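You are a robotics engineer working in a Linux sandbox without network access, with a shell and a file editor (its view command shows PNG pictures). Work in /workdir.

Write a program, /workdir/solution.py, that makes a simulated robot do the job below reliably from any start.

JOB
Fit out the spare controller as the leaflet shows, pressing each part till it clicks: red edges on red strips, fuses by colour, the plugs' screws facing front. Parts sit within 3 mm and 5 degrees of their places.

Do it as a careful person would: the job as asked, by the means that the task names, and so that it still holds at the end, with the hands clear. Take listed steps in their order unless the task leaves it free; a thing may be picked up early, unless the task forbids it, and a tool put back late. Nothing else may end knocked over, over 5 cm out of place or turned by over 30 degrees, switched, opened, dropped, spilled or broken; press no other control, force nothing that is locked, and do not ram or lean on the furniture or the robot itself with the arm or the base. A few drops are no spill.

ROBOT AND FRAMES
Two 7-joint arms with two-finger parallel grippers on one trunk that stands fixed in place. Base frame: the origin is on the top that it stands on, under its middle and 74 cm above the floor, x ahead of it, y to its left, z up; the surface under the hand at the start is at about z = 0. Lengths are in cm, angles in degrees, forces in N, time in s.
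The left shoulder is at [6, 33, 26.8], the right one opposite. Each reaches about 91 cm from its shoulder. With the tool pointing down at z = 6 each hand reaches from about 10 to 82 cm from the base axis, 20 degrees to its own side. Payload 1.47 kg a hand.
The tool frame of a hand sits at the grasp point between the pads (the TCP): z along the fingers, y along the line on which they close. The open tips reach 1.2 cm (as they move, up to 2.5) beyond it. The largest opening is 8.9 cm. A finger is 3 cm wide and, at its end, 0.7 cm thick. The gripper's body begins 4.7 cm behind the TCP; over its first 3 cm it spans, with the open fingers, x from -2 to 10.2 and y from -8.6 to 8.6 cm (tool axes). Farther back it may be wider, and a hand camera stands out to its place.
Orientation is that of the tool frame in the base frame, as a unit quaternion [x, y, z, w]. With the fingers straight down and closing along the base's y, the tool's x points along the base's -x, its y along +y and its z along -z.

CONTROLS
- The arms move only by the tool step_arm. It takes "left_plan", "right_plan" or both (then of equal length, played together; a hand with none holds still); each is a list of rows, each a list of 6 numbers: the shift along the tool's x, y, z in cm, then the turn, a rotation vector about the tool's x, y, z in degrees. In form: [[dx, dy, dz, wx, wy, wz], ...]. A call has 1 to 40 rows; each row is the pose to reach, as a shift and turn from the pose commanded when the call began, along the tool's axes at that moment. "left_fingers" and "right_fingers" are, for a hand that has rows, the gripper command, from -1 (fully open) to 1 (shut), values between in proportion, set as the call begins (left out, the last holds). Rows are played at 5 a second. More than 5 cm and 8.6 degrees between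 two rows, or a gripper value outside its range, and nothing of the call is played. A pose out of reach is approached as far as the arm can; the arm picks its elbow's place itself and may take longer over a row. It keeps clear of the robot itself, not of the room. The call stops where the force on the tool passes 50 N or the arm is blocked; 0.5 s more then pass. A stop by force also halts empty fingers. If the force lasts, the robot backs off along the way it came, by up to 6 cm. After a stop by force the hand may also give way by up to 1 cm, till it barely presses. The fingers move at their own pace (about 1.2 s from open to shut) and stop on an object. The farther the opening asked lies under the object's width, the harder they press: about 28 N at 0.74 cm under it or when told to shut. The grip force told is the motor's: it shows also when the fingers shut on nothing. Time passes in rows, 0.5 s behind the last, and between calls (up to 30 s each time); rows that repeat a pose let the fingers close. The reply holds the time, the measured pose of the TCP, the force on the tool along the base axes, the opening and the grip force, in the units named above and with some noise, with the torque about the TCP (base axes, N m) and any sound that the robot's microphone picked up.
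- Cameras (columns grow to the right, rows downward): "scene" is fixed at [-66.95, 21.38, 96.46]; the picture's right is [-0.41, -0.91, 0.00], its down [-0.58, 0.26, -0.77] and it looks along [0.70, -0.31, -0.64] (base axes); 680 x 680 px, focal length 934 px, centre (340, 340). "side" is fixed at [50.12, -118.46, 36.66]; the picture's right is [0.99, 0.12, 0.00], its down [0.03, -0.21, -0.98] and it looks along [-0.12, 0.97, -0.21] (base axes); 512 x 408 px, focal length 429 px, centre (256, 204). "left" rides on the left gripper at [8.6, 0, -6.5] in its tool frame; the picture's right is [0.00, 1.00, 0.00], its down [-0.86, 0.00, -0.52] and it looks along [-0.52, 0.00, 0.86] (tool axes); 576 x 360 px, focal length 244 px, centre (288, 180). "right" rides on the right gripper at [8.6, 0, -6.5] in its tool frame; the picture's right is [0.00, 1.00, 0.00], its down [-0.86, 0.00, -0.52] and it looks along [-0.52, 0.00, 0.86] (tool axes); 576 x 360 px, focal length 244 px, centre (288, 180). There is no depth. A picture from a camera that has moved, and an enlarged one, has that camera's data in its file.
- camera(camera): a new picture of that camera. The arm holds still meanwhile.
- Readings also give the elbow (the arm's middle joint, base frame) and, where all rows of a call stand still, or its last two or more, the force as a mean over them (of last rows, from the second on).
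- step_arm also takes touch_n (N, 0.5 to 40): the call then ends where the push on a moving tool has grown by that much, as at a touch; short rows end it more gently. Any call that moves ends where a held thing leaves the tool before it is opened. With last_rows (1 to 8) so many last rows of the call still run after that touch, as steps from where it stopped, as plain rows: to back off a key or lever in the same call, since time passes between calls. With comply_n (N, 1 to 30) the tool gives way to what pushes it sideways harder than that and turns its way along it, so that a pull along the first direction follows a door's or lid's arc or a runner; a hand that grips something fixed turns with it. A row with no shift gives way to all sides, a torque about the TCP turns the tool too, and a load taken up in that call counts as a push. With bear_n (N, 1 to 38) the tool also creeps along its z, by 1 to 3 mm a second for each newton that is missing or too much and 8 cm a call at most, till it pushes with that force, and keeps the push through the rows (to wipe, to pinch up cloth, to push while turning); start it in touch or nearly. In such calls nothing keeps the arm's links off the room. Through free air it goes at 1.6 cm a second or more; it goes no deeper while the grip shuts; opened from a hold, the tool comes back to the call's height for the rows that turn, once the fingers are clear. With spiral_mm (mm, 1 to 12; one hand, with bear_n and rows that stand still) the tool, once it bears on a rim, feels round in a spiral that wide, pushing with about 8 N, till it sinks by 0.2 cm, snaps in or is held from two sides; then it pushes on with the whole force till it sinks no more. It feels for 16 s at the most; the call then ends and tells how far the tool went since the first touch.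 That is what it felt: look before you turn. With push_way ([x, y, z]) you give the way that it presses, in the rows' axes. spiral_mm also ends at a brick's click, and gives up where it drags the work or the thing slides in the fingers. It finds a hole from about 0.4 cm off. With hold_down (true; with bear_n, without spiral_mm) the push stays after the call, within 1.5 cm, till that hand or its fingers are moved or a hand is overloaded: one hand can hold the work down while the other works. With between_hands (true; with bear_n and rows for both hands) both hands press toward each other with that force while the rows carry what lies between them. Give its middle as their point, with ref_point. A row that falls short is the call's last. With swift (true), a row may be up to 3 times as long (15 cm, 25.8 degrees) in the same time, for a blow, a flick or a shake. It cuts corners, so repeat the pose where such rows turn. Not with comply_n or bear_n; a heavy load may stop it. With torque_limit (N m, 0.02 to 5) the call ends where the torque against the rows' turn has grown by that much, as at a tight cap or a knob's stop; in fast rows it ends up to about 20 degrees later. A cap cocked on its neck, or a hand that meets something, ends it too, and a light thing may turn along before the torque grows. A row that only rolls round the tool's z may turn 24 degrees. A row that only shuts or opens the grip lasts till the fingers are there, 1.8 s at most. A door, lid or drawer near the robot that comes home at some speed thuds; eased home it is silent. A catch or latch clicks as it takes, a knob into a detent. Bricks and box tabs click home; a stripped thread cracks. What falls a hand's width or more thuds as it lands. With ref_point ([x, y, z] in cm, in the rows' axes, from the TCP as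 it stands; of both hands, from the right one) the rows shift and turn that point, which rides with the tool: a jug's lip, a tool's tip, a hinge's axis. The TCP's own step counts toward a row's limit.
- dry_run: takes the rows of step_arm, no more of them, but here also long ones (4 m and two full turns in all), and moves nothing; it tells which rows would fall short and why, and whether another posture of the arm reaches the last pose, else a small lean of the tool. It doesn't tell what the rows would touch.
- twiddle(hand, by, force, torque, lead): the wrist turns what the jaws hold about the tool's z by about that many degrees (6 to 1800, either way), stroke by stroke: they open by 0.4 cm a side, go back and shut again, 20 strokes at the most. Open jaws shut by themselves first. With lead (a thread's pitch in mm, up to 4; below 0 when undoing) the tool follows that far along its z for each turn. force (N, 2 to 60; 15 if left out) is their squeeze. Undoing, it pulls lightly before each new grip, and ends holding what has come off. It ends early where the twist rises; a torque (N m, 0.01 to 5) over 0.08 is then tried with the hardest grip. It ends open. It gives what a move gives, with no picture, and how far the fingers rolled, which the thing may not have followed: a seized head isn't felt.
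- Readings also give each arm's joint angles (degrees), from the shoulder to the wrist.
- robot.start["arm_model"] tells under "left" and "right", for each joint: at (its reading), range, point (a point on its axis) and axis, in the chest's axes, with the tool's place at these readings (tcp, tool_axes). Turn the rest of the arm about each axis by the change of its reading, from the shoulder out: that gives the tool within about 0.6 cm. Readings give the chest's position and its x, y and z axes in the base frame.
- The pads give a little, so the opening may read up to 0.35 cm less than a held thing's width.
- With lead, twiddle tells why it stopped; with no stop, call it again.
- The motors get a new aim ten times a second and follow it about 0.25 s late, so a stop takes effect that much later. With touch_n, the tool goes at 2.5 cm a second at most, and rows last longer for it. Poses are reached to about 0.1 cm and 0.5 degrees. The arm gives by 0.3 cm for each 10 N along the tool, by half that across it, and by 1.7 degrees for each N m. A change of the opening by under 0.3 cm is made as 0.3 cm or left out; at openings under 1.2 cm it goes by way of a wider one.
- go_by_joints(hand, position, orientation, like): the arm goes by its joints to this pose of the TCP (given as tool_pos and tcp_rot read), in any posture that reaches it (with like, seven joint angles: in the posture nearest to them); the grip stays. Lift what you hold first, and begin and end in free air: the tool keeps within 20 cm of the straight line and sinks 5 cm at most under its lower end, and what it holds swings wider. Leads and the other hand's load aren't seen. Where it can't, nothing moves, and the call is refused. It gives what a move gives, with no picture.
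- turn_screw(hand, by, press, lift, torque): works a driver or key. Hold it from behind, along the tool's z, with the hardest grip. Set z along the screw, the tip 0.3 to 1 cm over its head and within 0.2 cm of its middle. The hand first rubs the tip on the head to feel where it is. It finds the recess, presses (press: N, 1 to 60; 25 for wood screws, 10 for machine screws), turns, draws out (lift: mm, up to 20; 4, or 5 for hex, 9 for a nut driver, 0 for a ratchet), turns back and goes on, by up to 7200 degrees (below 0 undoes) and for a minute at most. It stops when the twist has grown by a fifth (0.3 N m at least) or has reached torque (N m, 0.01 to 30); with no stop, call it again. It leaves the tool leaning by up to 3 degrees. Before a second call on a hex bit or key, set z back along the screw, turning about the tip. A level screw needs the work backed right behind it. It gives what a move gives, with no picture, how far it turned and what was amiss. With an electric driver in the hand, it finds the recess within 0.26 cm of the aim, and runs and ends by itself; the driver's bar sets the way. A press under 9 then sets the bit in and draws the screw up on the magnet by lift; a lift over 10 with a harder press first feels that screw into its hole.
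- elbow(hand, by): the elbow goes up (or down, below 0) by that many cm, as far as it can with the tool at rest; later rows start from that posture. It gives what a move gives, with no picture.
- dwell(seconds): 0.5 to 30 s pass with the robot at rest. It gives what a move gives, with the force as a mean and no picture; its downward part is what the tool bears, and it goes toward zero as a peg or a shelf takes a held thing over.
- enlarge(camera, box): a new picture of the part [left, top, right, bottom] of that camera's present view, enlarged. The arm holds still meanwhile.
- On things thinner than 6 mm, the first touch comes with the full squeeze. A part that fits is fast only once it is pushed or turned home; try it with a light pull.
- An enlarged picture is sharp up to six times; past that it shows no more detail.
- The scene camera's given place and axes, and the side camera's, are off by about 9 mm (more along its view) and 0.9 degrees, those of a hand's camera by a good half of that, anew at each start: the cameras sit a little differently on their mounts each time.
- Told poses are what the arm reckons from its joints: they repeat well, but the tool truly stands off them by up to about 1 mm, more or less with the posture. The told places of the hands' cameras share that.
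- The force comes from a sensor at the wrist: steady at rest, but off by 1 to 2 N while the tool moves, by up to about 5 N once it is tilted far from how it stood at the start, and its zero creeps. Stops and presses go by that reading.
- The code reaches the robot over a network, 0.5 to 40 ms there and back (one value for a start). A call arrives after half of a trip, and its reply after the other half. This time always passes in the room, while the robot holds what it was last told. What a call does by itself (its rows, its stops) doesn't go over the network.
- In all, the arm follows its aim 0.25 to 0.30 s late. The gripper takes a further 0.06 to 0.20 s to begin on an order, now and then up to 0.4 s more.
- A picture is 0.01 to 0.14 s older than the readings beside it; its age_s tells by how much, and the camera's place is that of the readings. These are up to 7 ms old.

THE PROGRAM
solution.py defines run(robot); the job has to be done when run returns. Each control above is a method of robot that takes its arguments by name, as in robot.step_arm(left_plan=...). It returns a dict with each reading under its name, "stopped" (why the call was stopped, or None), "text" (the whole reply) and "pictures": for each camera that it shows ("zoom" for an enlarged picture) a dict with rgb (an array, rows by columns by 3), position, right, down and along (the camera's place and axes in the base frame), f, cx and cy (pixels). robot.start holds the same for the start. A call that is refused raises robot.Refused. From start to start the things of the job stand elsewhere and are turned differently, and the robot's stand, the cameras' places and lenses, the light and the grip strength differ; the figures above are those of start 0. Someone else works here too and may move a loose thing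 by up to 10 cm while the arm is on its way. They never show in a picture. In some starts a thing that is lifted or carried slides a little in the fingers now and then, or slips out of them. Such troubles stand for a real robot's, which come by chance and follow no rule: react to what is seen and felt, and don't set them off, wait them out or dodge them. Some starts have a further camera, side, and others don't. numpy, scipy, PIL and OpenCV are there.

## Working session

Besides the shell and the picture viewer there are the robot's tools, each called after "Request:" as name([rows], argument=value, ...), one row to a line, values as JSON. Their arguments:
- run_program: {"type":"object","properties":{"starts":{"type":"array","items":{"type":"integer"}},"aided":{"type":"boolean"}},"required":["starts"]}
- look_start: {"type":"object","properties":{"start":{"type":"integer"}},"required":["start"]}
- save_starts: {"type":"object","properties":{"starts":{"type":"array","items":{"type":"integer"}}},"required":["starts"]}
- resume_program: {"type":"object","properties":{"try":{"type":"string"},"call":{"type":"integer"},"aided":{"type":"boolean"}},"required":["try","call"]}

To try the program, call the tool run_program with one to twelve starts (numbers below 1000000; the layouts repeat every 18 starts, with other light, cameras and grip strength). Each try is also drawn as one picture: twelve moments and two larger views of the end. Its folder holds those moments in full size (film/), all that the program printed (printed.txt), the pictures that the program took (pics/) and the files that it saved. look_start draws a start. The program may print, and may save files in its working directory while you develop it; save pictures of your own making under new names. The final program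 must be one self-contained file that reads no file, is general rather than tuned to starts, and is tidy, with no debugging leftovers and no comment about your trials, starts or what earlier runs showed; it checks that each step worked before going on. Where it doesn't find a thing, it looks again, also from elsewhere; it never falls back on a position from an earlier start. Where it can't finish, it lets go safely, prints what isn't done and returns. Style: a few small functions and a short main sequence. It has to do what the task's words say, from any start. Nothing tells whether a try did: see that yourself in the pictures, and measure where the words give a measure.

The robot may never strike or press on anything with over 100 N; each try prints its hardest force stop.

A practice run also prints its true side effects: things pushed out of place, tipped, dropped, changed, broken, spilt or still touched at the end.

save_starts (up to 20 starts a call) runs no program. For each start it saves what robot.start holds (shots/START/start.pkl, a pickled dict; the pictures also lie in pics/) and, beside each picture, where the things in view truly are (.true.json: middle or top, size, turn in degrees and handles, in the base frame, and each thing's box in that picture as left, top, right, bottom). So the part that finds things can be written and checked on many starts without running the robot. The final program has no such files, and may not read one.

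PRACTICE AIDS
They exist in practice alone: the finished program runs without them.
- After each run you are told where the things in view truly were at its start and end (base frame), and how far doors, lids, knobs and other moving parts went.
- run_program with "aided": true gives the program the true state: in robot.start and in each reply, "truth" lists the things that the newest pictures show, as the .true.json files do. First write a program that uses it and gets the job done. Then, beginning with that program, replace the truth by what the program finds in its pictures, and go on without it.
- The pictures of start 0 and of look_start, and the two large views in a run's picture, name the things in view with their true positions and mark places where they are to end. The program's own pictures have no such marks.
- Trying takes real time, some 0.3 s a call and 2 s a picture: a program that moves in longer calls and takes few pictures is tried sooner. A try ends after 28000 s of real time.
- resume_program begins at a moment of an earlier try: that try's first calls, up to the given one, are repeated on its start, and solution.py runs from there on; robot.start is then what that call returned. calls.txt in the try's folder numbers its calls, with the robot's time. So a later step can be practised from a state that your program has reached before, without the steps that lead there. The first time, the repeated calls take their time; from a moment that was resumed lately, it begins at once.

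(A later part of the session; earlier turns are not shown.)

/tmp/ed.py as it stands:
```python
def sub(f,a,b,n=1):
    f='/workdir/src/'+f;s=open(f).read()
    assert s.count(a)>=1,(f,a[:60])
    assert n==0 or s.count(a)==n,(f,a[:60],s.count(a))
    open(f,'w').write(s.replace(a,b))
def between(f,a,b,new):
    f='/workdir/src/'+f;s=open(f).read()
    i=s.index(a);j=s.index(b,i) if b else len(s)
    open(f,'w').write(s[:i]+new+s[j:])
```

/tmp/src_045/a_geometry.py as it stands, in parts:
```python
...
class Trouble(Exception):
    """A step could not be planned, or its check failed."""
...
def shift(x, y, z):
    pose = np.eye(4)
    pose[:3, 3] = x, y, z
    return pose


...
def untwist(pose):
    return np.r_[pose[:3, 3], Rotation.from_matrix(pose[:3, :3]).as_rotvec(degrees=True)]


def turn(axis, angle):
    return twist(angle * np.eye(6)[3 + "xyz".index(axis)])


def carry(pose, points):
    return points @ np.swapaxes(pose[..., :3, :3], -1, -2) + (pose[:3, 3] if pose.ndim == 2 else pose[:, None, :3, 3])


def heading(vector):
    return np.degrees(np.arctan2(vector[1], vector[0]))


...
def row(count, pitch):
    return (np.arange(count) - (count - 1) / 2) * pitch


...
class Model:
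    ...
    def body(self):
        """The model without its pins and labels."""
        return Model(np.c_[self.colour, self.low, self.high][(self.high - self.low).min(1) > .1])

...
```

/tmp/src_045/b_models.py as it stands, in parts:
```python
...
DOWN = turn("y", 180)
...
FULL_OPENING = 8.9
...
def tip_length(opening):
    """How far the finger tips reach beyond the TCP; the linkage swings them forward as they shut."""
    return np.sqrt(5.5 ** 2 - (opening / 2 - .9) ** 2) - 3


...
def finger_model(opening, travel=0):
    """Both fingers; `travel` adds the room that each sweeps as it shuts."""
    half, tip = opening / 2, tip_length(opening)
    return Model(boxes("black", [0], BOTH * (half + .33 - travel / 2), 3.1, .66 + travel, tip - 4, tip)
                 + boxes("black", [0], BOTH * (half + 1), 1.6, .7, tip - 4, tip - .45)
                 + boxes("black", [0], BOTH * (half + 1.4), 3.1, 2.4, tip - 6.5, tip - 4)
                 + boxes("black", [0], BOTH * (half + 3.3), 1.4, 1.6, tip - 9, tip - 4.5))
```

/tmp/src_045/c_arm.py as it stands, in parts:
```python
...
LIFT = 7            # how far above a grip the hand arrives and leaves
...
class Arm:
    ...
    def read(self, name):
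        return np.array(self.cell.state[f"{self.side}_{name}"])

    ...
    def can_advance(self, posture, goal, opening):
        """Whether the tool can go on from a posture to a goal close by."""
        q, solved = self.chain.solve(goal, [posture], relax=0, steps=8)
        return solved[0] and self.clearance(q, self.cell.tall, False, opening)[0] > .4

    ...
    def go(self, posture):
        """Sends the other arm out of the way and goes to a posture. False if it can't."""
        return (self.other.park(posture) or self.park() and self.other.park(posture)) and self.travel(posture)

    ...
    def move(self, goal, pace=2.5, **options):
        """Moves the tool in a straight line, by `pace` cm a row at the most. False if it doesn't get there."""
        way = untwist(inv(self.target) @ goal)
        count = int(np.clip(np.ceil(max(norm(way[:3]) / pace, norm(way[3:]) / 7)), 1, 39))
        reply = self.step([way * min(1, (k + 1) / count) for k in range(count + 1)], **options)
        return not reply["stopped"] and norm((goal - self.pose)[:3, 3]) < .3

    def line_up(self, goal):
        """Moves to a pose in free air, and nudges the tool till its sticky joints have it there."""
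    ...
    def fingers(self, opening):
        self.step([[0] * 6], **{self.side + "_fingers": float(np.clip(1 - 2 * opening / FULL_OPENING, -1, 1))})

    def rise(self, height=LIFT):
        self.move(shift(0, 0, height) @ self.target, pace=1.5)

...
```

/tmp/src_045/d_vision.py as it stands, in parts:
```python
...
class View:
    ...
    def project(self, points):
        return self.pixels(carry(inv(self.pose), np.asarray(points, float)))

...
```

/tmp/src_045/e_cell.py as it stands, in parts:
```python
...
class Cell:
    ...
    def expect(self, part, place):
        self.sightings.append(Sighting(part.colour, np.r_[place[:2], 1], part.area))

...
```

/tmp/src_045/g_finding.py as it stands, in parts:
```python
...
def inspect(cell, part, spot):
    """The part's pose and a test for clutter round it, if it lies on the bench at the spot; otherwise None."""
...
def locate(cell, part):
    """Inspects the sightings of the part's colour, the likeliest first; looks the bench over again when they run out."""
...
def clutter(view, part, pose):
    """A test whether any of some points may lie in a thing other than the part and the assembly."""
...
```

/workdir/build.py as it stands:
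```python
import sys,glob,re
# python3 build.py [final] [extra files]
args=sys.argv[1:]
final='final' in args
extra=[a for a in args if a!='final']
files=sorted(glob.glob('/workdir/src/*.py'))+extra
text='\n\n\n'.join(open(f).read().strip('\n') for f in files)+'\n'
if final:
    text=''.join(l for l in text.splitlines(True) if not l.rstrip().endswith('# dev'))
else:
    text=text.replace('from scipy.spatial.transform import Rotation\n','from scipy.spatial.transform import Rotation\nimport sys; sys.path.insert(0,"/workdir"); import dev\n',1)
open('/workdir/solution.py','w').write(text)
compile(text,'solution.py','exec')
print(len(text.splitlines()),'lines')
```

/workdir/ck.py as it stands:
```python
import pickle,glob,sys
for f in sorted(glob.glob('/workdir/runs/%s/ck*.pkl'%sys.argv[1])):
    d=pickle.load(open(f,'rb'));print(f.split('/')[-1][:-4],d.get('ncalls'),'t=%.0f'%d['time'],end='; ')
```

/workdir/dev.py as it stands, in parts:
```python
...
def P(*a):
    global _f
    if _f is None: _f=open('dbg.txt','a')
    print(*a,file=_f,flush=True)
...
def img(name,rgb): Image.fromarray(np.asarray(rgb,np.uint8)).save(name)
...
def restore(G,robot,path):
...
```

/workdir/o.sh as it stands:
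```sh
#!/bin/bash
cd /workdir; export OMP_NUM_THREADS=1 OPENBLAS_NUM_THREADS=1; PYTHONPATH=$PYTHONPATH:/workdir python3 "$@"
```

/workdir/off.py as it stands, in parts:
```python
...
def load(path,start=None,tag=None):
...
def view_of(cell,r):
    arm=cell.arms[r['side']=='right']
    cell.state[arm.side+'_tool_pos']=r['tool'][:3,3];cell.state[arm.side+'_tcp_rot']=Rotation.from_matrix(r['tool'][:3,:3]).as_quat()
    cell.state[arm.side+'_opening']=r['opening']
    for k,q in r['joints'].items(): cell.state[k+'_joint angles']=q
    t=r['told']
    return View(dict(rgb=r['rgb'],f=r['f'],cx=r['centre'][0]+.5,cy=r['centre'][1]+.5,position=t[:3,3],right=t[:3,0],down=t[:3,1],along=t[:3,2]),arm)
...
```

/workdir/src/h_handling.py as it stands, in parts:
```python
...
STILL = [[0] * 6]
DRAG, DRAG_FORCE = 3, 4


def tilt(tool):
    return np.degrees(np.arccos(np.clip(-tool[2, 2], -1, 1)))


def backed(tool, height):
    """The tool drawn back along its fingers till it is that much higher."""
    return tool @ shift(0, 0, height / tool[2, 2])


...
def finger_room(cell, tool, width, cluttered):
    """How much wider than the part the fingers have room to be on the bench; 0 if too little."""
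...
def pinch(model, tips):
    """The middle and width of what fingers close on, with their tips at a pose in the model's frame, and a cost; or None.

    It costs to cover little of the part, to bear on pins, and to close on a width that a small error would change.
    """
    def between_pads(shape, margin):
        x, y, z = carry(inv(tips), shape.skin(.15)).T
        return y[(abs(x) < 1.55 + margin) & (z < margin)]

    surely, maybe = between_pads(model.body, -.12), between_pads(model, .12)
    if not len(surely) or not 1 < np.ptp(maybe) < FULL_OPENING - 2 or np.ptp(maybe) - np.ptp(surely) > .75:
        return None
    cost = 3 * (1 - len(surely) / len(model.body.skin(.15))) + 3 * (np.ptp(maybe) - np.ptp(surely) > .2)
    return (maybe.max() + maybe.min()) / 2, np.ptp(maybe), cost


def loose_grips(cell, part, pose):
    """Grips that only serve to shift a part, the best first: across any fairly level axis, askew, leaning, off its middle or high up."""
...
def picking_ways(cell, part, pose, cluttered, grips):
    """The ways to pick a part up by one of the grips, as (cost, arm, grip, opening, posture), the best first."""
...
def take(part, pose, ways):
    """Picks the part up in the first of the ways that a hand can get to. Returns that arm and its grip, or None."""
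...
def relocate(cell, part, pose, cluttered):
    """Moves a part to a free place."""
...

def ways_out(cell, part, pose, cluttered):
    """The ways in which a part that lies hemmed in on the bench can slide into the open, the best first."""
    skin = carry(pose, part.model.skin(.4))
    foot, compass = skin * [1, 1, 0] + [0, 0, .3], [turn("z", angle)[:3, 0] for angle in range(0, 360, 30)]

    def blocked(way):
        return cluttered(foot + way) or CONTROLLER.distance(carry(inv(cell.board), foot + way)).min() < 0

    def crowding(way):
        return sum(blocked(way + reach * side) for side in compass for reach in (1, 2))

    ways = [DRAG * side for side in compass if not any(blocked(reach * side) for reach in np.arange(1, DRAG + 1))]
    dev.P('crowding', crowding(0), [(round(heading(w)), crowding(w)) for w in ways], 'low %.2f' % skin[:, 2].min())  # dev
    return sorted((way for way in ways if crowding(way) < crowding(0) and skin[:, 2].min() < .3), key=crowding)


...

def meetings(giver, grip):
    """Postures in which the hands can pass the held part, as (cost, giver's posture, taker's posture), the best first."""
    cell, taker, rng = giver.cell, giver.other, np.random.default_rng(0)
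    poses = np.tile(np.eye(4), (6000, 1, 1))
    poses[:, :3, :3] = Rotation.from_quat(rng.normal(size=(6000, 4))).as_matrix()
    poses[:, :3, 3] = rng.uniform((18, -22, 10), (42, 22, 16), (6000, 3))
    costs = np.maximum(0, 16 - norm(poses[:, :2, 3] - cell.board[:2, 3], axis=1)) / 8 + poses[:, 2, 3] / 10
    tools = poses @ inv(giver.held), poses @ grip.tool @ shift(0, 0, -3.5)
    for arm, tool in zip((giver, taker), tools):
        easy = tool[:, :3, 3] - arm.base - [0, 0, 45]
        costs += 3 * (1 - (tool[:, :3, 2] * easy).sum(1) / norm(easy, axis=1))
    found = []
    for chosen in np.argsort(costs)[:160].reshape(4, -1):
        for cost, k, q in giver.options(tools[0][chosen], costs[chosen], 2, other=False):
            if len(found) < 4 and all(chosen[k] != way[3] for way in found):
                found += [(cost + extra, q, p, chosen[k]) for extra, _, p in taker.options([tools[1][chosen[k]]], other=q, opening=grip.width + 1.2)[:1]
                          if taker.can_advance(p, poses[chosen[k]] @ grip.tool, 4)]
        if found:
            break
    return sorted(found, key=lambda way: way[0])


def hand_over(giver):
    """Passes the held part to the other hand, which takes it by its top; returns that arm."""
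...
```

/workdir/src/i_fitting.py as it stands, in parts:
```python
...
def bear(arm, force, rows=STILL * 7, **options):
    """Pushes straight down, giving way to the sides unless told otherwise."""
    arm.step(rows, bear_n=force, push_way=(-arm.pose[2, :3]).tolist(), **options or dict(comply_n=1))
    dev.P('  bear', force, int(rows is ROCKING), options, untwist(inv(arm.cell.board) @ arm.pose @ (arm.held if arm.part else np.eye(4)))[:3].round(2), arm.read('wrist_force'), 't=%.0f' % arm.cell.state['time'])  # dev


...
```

View /workdir/v/m.png

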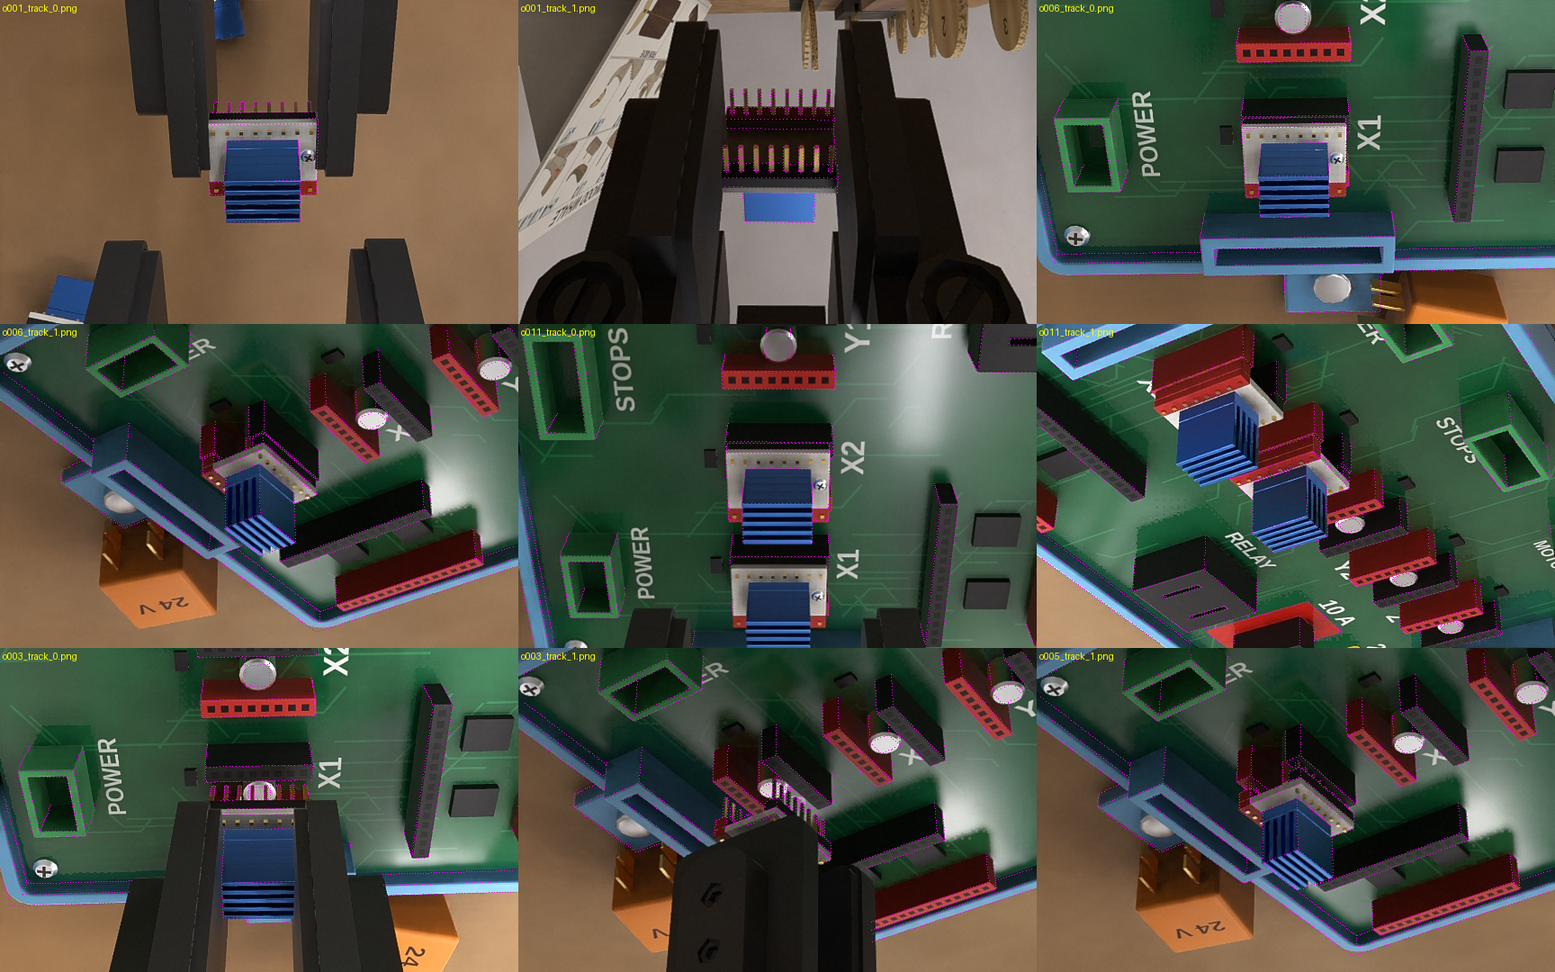

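```bash
cd /workdir && ./o.sh ck.py 050_start53; cat > exp/e49.py <<'E'
def run(robot):
    cell = dev.restore(globals(), robot, '050_start53/ck00')
    rng=np.random.default_rng(0)
    for k,n in ((8,16),(0,12)):
        part=cell.parts[k]
        if k==0: cell.sightings=[s for s in cell.sightings if norm(s.place[:2]-[29.7,10.9])<3]
        pose, cl = locate(cell, part)
        origin=carry(pose,part.model.middle)
        for t in range(n):
            mid=carry(pose,part.model.middle)
            skin = carry(pose, part.model.skin(.2))
            top = np.r_[skin[skin[:, 2] > skin[:, 2].max() - .2, :2].mean(0), skin[:, 2].max()]
            home=origin-mid
            h=heading(home)+rng.uniform(-50,50) if norm(home)>2 else rng.uniform(0,360)
            way=3*turn('z',h)[:3,0]
            rel=(0,90)[t%2]; force=(3,7)[t//2%2]
            tools=[shift(*top) @ turn("z", h+rel+f) @ DOWN @ shift(0, 0, -tip_length(0)) for f in (0,180)]
            options = [(cost, arm, tools[j], q) for arm in cell.arms for cost, j, q in arm.options([backed(x,LIFT) for x in tools], 0, .8, False, 1)[:3]]
            _,arm,tool,q=min(options,key=lambda o:o[0])
            arm.go(q);arm.fingers(0);arm.move(backed(tool,1));arm.move(shift(0,0,-.3)@tool,pace=.2,touch_n=2)
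            z0=arm.pose[2,3]-tip_length(0)
            bear(arm, force, [[*way @ arm.pose[:3, :3] * min(j / 12, 1), 0, 0, 0] for j in range(15)], comply_n=10)
            z1=arm.pose[2,3]-tip_length(0)
            arm.move(backed(arm.target, LIFT), pace=1.5)
            got=inspect(cell, part, (mid+way*.5)*[1,1,0]+[0,0,1])
            if not got: dev.P('RES lost');break
            d=carry(got[0],part.model.middle)-mid
            dev.P('RES',part.name,'way in part',(way@pose[:3,:3]/3).round(1),'rel',rel,'force',force,'tips %.2f %.2f'%(z0,z1),'moved %.1f of 3'%(d@way/3),'turn',untwist(got[0]@inv(pose))[3:].round())
            pose=got[0]
E
python3 build.py exp/e49.py
```

```text
ck00 67 t=69; 1777 lines
```

Request:
resume_program(try="050_start53", call=67)

```text
start 53: the program crashed; ended at 78 s after 7 calls; force stops 0; side effects: none; picture: runs/051_start53/film.png
truly, at the start (base frame, cm): stepper driver middle [40.3, -7.3, 0.7], turned 60.0 degrees; stepper driver middle [20.4, -10.4, 0.7], turned 116.0 degrees; stepper driver middle [29.7, 10.9, 0.7], turned -167.0 degrees; stepper driver middle [46.5, 12.3, 0.7], turned 94.0 degrees; stepper driver middle [37.0, 1.5, 0.7], turned -95.0 degrees; processor board middle [13.2, -1.9, 0.7], turned 81.0 degrees; relay middle [38.5, 12.5, 0.9], turned -11.0 degrees; red fuse middle [40.7, -51.7, 0.2], turned 88.0 degrees; yellow fuse middle [21.5, -37.3, 0.2], turned -168.0 degrees; small terminal plug middle [24.1, -29.9, 1.1], turned -94.0 degrees; medium terminal plug middle [33.6, -29.3, 1.1], turned -88.0 degrees; large terminal plug middle [43.2, -30.0, 1.1], turned -107.0 degrees; fan bridge middle [25.1, -56.7, 2.2], turned 4.0 degrees; fan middle [38.1, -43.9, 0.8], turned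 -121.0 degrees; controller leaflet middle [59.8, -15.2, 13.3], turned -90.0 degrees; fuse holder middle [30.5, -44.5, 0.6], turned -90.0 degrees
truly, at the end (base frame, cm): stepper driver middle [40.3, -7.3, 0.7], turned 60.0 degrees; stepper driver middle [20.4, -10.4, 0.7], turned 116.0 degrees; stepper driver middle [29.7, 10.9, 0.7], turned -167.0 degrees; stepper driver middle [46.5, 12.3, 0.7], turned 94.0 degrees; stepper driver middle [37.0, 1.5, 0.7], turned -95.0 degrees; processor board middle [13.2, -1.9, 0.7], turned 81.0 degrees; relay middle [38.5, 12.5, 0.9], turned -11.0 degrees; red fuse middle [40.7, -51.7, 0.2], turned 88.0 degrees; yellow fuse middle [21.5, -37.3, 0.2], turned -168.0 degrees; small terminal plug middle [24.1, -29.9, 1.1], turned -94.0 degrees; medium terminal plug middle [33.6, -29.3, 1.1], turned -88.0 degrees; large terminal plug middle [43.2, -30.0, 1.1], turned -107.0 degrees; fan bridge middle [25.1, -56.7, 2.2], turned 4.0 degrees; fan middle [38.1, -43.9, 0.8], turned -121.0 degrees; fuse holder middle [30.5, -44.5, 0.6], turned -90.0 degrees; belt idler middle [24.0, -63.5, 0.6], turned -90.0 degrees
Traceback (most recent call last):
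  File "solution.py", line 1767, in run
    _,arm,tool,q=min(options,key=lambda o:o[0])
                 ~~~^^^^^^^^^^^^^^^^^^^^^^^^^^^
ValueError: min() iterable argument is empty
```

```bash
cd /workdir && grep -e ^RES -e TROUBLE -e '~' runs/051_start53/dbg.txt | cut -c1-200; tail -3 runs/051_start53/printed.txt
```

```text
    _,arm,tool,q=min(options,key=lambda o:o[0])
                 ~~~^^^^^^^^^^^^^^^^^^^^^^^^^^^
ValueError: min() iterable argument is empty
```

```bash
cd /workdir && python3 - <<'E'
s=open('exp/e49.py').read()
s=s.replace("((8,16),(0,12))","((7,16),(0,12))").replace("            _,arm,tool,q=min","            if not options: continue\n            _,arm,tool,q=min")
open('exp/e49.py','w').write(s)
E
python3 build.py exp/e49.py
```

```text
1778 lines
```

Request:
resume_program(try="050_start53", call=67)

```text
start 53: the program ran to its end; ended at 474 s after 184 calls; force stops 1, the hardest at 50 N; side effects: none; picture: runs/052_start53/film.png
truly, at the start (base frame, cm): stepper driver middle [40.3, -7.3, 0.7], turned 60.0 degrees; stepper driver middle [20.4, -10.4, 0.7], turned 116.0 degrees; stepper driver middle [29.7, 10.9, 0.7], turned -167.0 degrees; stepper driver middle [46.5, 12.3, 0.7], turned 94.0 degrees; stepper driver middle [37.0, 1.5, 0.7], turned -95.0 degrees; processor board middle [13.2, -1.9, 0.7], turned 81.0 degrees; relay middle [38.5, 12.5, 0.9], turned -11.0 degrees; red fuse middle [40.7, -51.7, 0.2], turned 88.0 degrees; yellow fuse middle [21.5, -37.3, 0.2], turned -168.0 degrees; small terminal plug middle [24.1, -29.9, 1.1], turned -94.0 degrees; medium terminal plug middle [33.6, -29.3, 1.1], turned -88.0 degrees; large terminal plug middle [43.2, -30.0, 1.1], turned -107.0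 degrees; fan bridge middle [25.1, -56.7, 2.2], turned 4.0 degrees; fan middle [38.1, -43.9, 0.8], turned -121.0 degrees; controller leaflet middle [59.8, -15.2, 13.3], turned -90.0 degrees; fuse holder middle [30.5, -44.5, 0.6], turned -90.0 degrees
truly, at the end (base frame, cm): stepper driver middle [40.3, -7.3, 0.7], turned 60.0 degrees; stepper driver middle [20.4, -10.4, 0.7], turned 116.0 degrees; stepper driver middle [31.0, 9.3, 1.1], turned 14.0 degrees; stepper driver middle [46.5, 12.3, 0.7], turned 94.0 degrees; stepper driver middle [37.0, 1.5, 0.7], turned -95.0 degrees; processor board middle [13.2, -1.9, 0.7], turned 81.0 degrees; relay middle [38.5, 12.5, 0.9], turned -11.0 degrees; red fuse middle [42.0, -50.2, 0.2], turned 95.0 degrees; yellow fuse middle [21.5, -37.3, 0.2], turned -168.0 degrees; small terminal plug middle [24.1, -29.9, 1.1], turned -94.0 degrees; medium terminal plug middle [33.6, -29.3, 1.1], turned -88.0 degrees; large terminal plug middle [43.2, -30.0, 1.1], turned -107.0 degrees; fan bridge middle [25.1, -56.7, 2.2], turned 4.0 degrees; fan middle [38.1, -43.9, 0.8], turned -121.0 degrees; fuse holder middle [30.5, -44.5, 0.6], turned -90.0 degrees; controller leaflet middle [59.8, -15.2, 13.3], turned -90.0 degrees
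```

```bash
cd /workdir && grep -e ^RES -e TROUBLE -e '~' runs/052_start53/dbg.txt | cut -c1-200; tail -3 runs/052_start53/printed.txt
```

```text
RES red fuse way in part [-0.   0.6  0.8] rel 0 force 3 tips 0.56 0.54 moved 2.5 of 3 turn [-0.  0.  9.]
   ~ step_arm #92 t=109.9 ['stopped in row 1 (right hand): the force on the tool passed its limit at 50 N (the readings are from']
RES lost
RES stepper driver 1 way in part [-0.3  0.  -1. ] rel 0 force 3 tips 1.65 0.83 moved -0.3 of 3 turn [-0. -0.  0.]
RES stepper driver 1 way in part [-0.3 -0.1 -1. ] rel 90 force 3 tips 1.67 0.64 moved -0.1 of 3 turn [0. 0. 0.]
RES stepper driver 1 way in part [-0.  -1.  -0.2] rel 0 force 7 tips 1.65 1.58 moved 2.1 of 3 turn [-0.  0.  0.]
RES stepper driver 1 way in part [0.1 0.8 0.5] rel 90 force 7 tips 1.68 0.14 moved 0.2 of 3 turn [-0.  0.  1.]
RES stepper driver 1 way in part [ 0.  1. -0.] rel 0 force 3 tips 1.67 1.75 moved 0.4 of 3 turn [ 0. -0. -7.]
RES stepper driver 1 way in part [ 0.1 -1.   0.3] rel 90 force 3 tips 1.67 1.11 moved 0.1 of 3 turn [0. 0. 1.]
RES stepper driver 1 way in part [ 0.3 -0.1  1. ] rel 0 force 7 tips 1.67 0.98 moved 0.2 of 3 turn [-0.  0. -0.]
RES stepper driver 1 way in part [-0.2 -0.5 -0.8] rel 90 force 7 tips 1.69 0.77 moved 0.3 of 3 turn [ 0. -0.  4.]
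RES stepper driver 1 way in part [0.1 1.  0.3] rel 0 force 3 tips 1.66 1.80 moved -0.0 of 3 turn [0. 0. 0.]
RES stepper driver 1 way in part [-0.2  0.4 -0.9] rel 90 force 3 tips 1.64 0.70 moved 0.1 of 3 turn [-0. -0.  0.]
RES stepper driver 1 way in part [0.1 1.  0.3] rel 0 force 7 tips 1.68 1.68 moved 0.3 of 3 turn [-0.  0. -2.]
RES stepper driver 1 way in part [-0.3  0.  -1. ] rel 90 force 7 tips 1.66 0.55 moved 1.7 of 3 turn [-21. 101.   2.]
```

```bash
cd /workdir && cat > /tmp/ed3.py <<'E'
from ed import *
f='h_handling.py'
s=open('/workdir/src/'+f).read()
a=s.index('def ways_out(');b=s.index('def meetings(')
s=s[:a]+'''def nudges(cell, part, pose, cluttered):
    """Ways to push a hemmed-in part toward the open with the shut fingers, as (cost, the tool's pose beside it, the push)."""
    skin, floor, found = carry(pose, part.model.body.skin(.3)), cell.floor(), []
    foot, compass = np.c_[skin[:, :2], np.full(len(skin), skin[:, 2].min() + .3)], [turn("z", angle)[:3, 0] for angle in range(0, 360, 20)]
    tips = finger_model(0).skin(.35)
    tips = tips[tips[:, 2] > 0]

    def blocked(way):
        return cluttered(foot + way) or (floor(foot + way) > foot[:, 2]).mean() > (floor(foot) > foot[:, 2]).mean()

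    def crowding(way):
        return sum(blocked(way + reach * side) for side in compass for reach in (1, 2))

    for way in compass:
        reach = len(list(itertools.takewhile(lambda reach: not blocked(reach * way), (1, 2, 3, 4))))
        gain = crowding(0) - crowding(reach * way)
        for skew, aside in itertools.product(range(0, 180, 30), row(5, .6)) if gain > 0 else ():
            line = shift(*skin.mean(0)[:2], 0) @ turn("z", heading(way)) @ shift(0, aside, 0)
            tool = turn("z", skew) @ DOWN @ shift(0, 0, -tip_length(0))
            ahead, points = carry(inv(line), skin), carry(tool, tips)
            gaps = (ahead[:, :1] - points[:, 0])[abs(ahead[:, 1:2] - points[:, 1]) < .3]
            tool = line @ shift(gaps.min(initial=0) - .4, 0, 0) @ tool
            push = (reach + .4) * way
            tool[2, 3] += max(floor(carry(tool, tips) + push * share).max() for share in row(5, .25) + .5) + .07
            if len(gaps) and tool[2, 3] - tip_length(0) < skin[:, 2].max() - .3:
                found.append((abs(aside) + (skew % 90 > 0) - gain / 3, tool, push))
    dev.P('nudges', crowding(0), len(found))  # dev
    return sorted(found, key=lambda nudge: nudge[0] + cell.random.random() * cell.setbacks / 2)


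def nudge(cell, part, pose, cluttered):
    """Pushes a part that lies hemmed in toward the open. False if there is no way to."""
    for _, tool, push in nudges(cell, part, pose, cluttered):
        if any(cluttered(carry(tool, finger_model(0).skin(.35)) + push * share) for share in (0, .5, 1)):
            continue
        tools = [tool, tool @ turn("z", 180)]
        for arm in sorted(cell.arms, key=lambda arm: abs(norm(tool[:3, 3] - arm.base) - 40)):
            for _, k, q in arm.options([backed(tool, LIFT) for tool in tools], 0, .8, False, 1)[:3]:
                if arm.can_advance(q, tools[k], 1) and arm.can_advance(q, shift(*push) @ tools[k], 1) and arm.go(q):
                    arm.fingers(0)
                    arm.line_up(backed(tools[k], 2.5))
                    arm.move(backed(tools[k], -.2), pace=.25, touch_n=2)
                    dev.P('nudge', arm.side, untwist(tool).round(1), push.round(1), arm.pose[2, 3] - tool[2, 3])  # dev
                    if arm.pose[2, 3] < tool[2, 3] + .3:
                        arm.move(shift(0, 0, .1) @ arm.target)
                        arm.move(shift(*push) @ arm.target, pace=.25, touch_n=6)
                        arm.move(shift(*-.3 * push / norm(push)) @ arm.target)
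                    arm.rise()
                    cell.expect(part, carry(pose, part.model.middle) + push * .7)
                    return True
    return False


def pick(cell, part):
    """Picks the part up so that it can be fitted; if it lies badly for that, moves it to a better place first."""
    for moves in range(4):
        pose, cluttered = locate(cell, part)
        grips = [grip for grip in part.top + part.low if tilt(pose @ grip.tool) < 33]
        arm, grip = take(part, pose, picking_ways(cell, part, pose, cluttered, grips))
        if arm:
            return arm if grip in part.top else hand_over(arm)
        if moves or cell.setbacks < 2 or not nudge(cell, part, pose, cluttered):
            relocate(cell, part, pose, cluttered)
    raise Trouble(f"the {part.name} doesn't come to lie well")


'''+s[b:]
s=s.replace("DRAG, DRAG_FORCE = 3, 4\n","")
s=s.replace('''    surely, maybe = between_pads(model.body, -.12), between_pads(model, .12)
    if not len(surely) or not 1 < np.ptp(maybe) < FULL_OPENING - 2 or np.ptp(maybe) - np.ptp(surely) > .75:
        return None
''','''    surely, maybe = between_pads(model.body, -.25), between_pads(model, .12)
    if not len(surely) or not 1 < np.ptp(maybe) < min(FULL_OPENING - 2, np.ptp(between_pads(model, -.25)) + .5):
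        return None
''')
open('/workdir/src/'+f,'w').write(s)
E
python3 /tmp/ed3.py; cat > t.py <<'E'
from off import *
import time
cell=dev.restore(globals(),types.SimpleNamespace(start={}),'045_start51/ck07')
recs=pickle.load(open('/tmp/rf51.pkl','rb'))
part=cell.parts[7];cell.setbacks=0
wides=[r for r in recs if r['tag']=='wide'];hov=[r for r in recs if r['tag']=='hover']
for w,h in ((0,0),(1,1),(5,4),(6,5),(7,6)):
    v=view_of(cell,wides[w]);pose=hov[h]['pose'];cl=clutter(v,part,pose)
    print('---',carry(pose,part.model.middle))
    t=time.time();G=loose_grips(cell,part,pose);ok=[g for g in G if finger_room(cell,pose@g.tool,g.width,cl)]
    print(len(G),len(ok),[('%.1f'%g.cost,'w%.2f'%g.width,abs(g.tool[:3,1]).round(1),round(tilt(pose@g.tool))) for g in ok[:8:2]],'%.1fs'%(time.time()-t))
    t=time.time();N=nudges(cell,part,pose,cl)
    N=[n for n in N if not any(cl(carry(n[1], finger_model(0).skin(.35)) + n[2] * share) for share in (0, .5, 1))]
    print(len(N),[('%.1f'%c,untwist(T)[:3].round(1),p.round(1)) for c,T,p in N[:3]],'%.1fs'%(time.time()-t))
    im=v.rgb.copy()
    for c,T,p in N[:1]:
        for q in v.project(carry(T,finger_model(0).skin(.35)[finger_model(0).skin(.35)[:,2]>2.3])): cv2.circle(im,tuple(q.astype(int)),1,(0,255,255))
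        a,b=v.project(np.array([T[:3,3]*[1,1,0],T[:3,3]*[1,1,0]+p])).astype(int);cv2.arrowedLine(im,tuple(a),tuple(b),(255,0,255))
    dev.img('v/n%d.png'%w,im)
E
./o.sh t.py; python3 mont.py v/m.png 3 0.9 v/n0.png v/n1.png v/n5.png v/n6.png v/n7.png
```

```text
--- [ 20.754 -23.506   0.277]
368 23 [('3.4', 'w1.88', array([0., 1., 0.]), 13), ('3.5', 'w2.13', array([0. , 1. , 0.3]), 1), ('3.7', 'w1.88', array([0., 1., 0.]), 13), ('4.0', 'w2.08', array([0. , 1. , 0.3]), 1)] 2.2s
nudges 6 210
0 [] 0.9s
--- [ 21.345 -24.001   0.258]
356 0 [] 2.1s
nudges 10 210
0 [] 0.9s
--- [39.189 -1.061  0.235]
332 0 [] 2.0s
nudges 10 270
7 [('-1.4', array([39. , -3.2,  2.5]), array([-0.8,  4.3,  0. ])), ('-1.1', array([38.3,  1.8,  2.5]), array([-0.8, -4.3,  0. ])), ('-1.1', array([39.2, -3.2,  2.5]), array([-2.2,  3.8,  0. ]))] 1.1s
--- [39.491 -2.91   0.231]
320 0 [] 2.0s
nudges 12 270
4 [('-1.1', array([38.7, -5.1,  2.5]), array([-0.8,  4.3,  0. ])), ('-1.1', array([38.6, -0.1,  2.5]), array([-0.8, -4.3,  0. ])), ('-0.1', array([38.7, -5.3,  2.5]), array([-0.8,  4.3,  0. ]))] 1.0s
--- [39.804 -5.174  0.217]
324 0 [] 2.0s
nudges 15 270
2 [('-2.1', array([38.9, -2.4,  2.5]), array([-0.8, -4.3,  0. ])), ('-1.8', array([39. , -7.4,  2.5]), array([-0.8,  4.3,  0. ]))] 1.1s
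```

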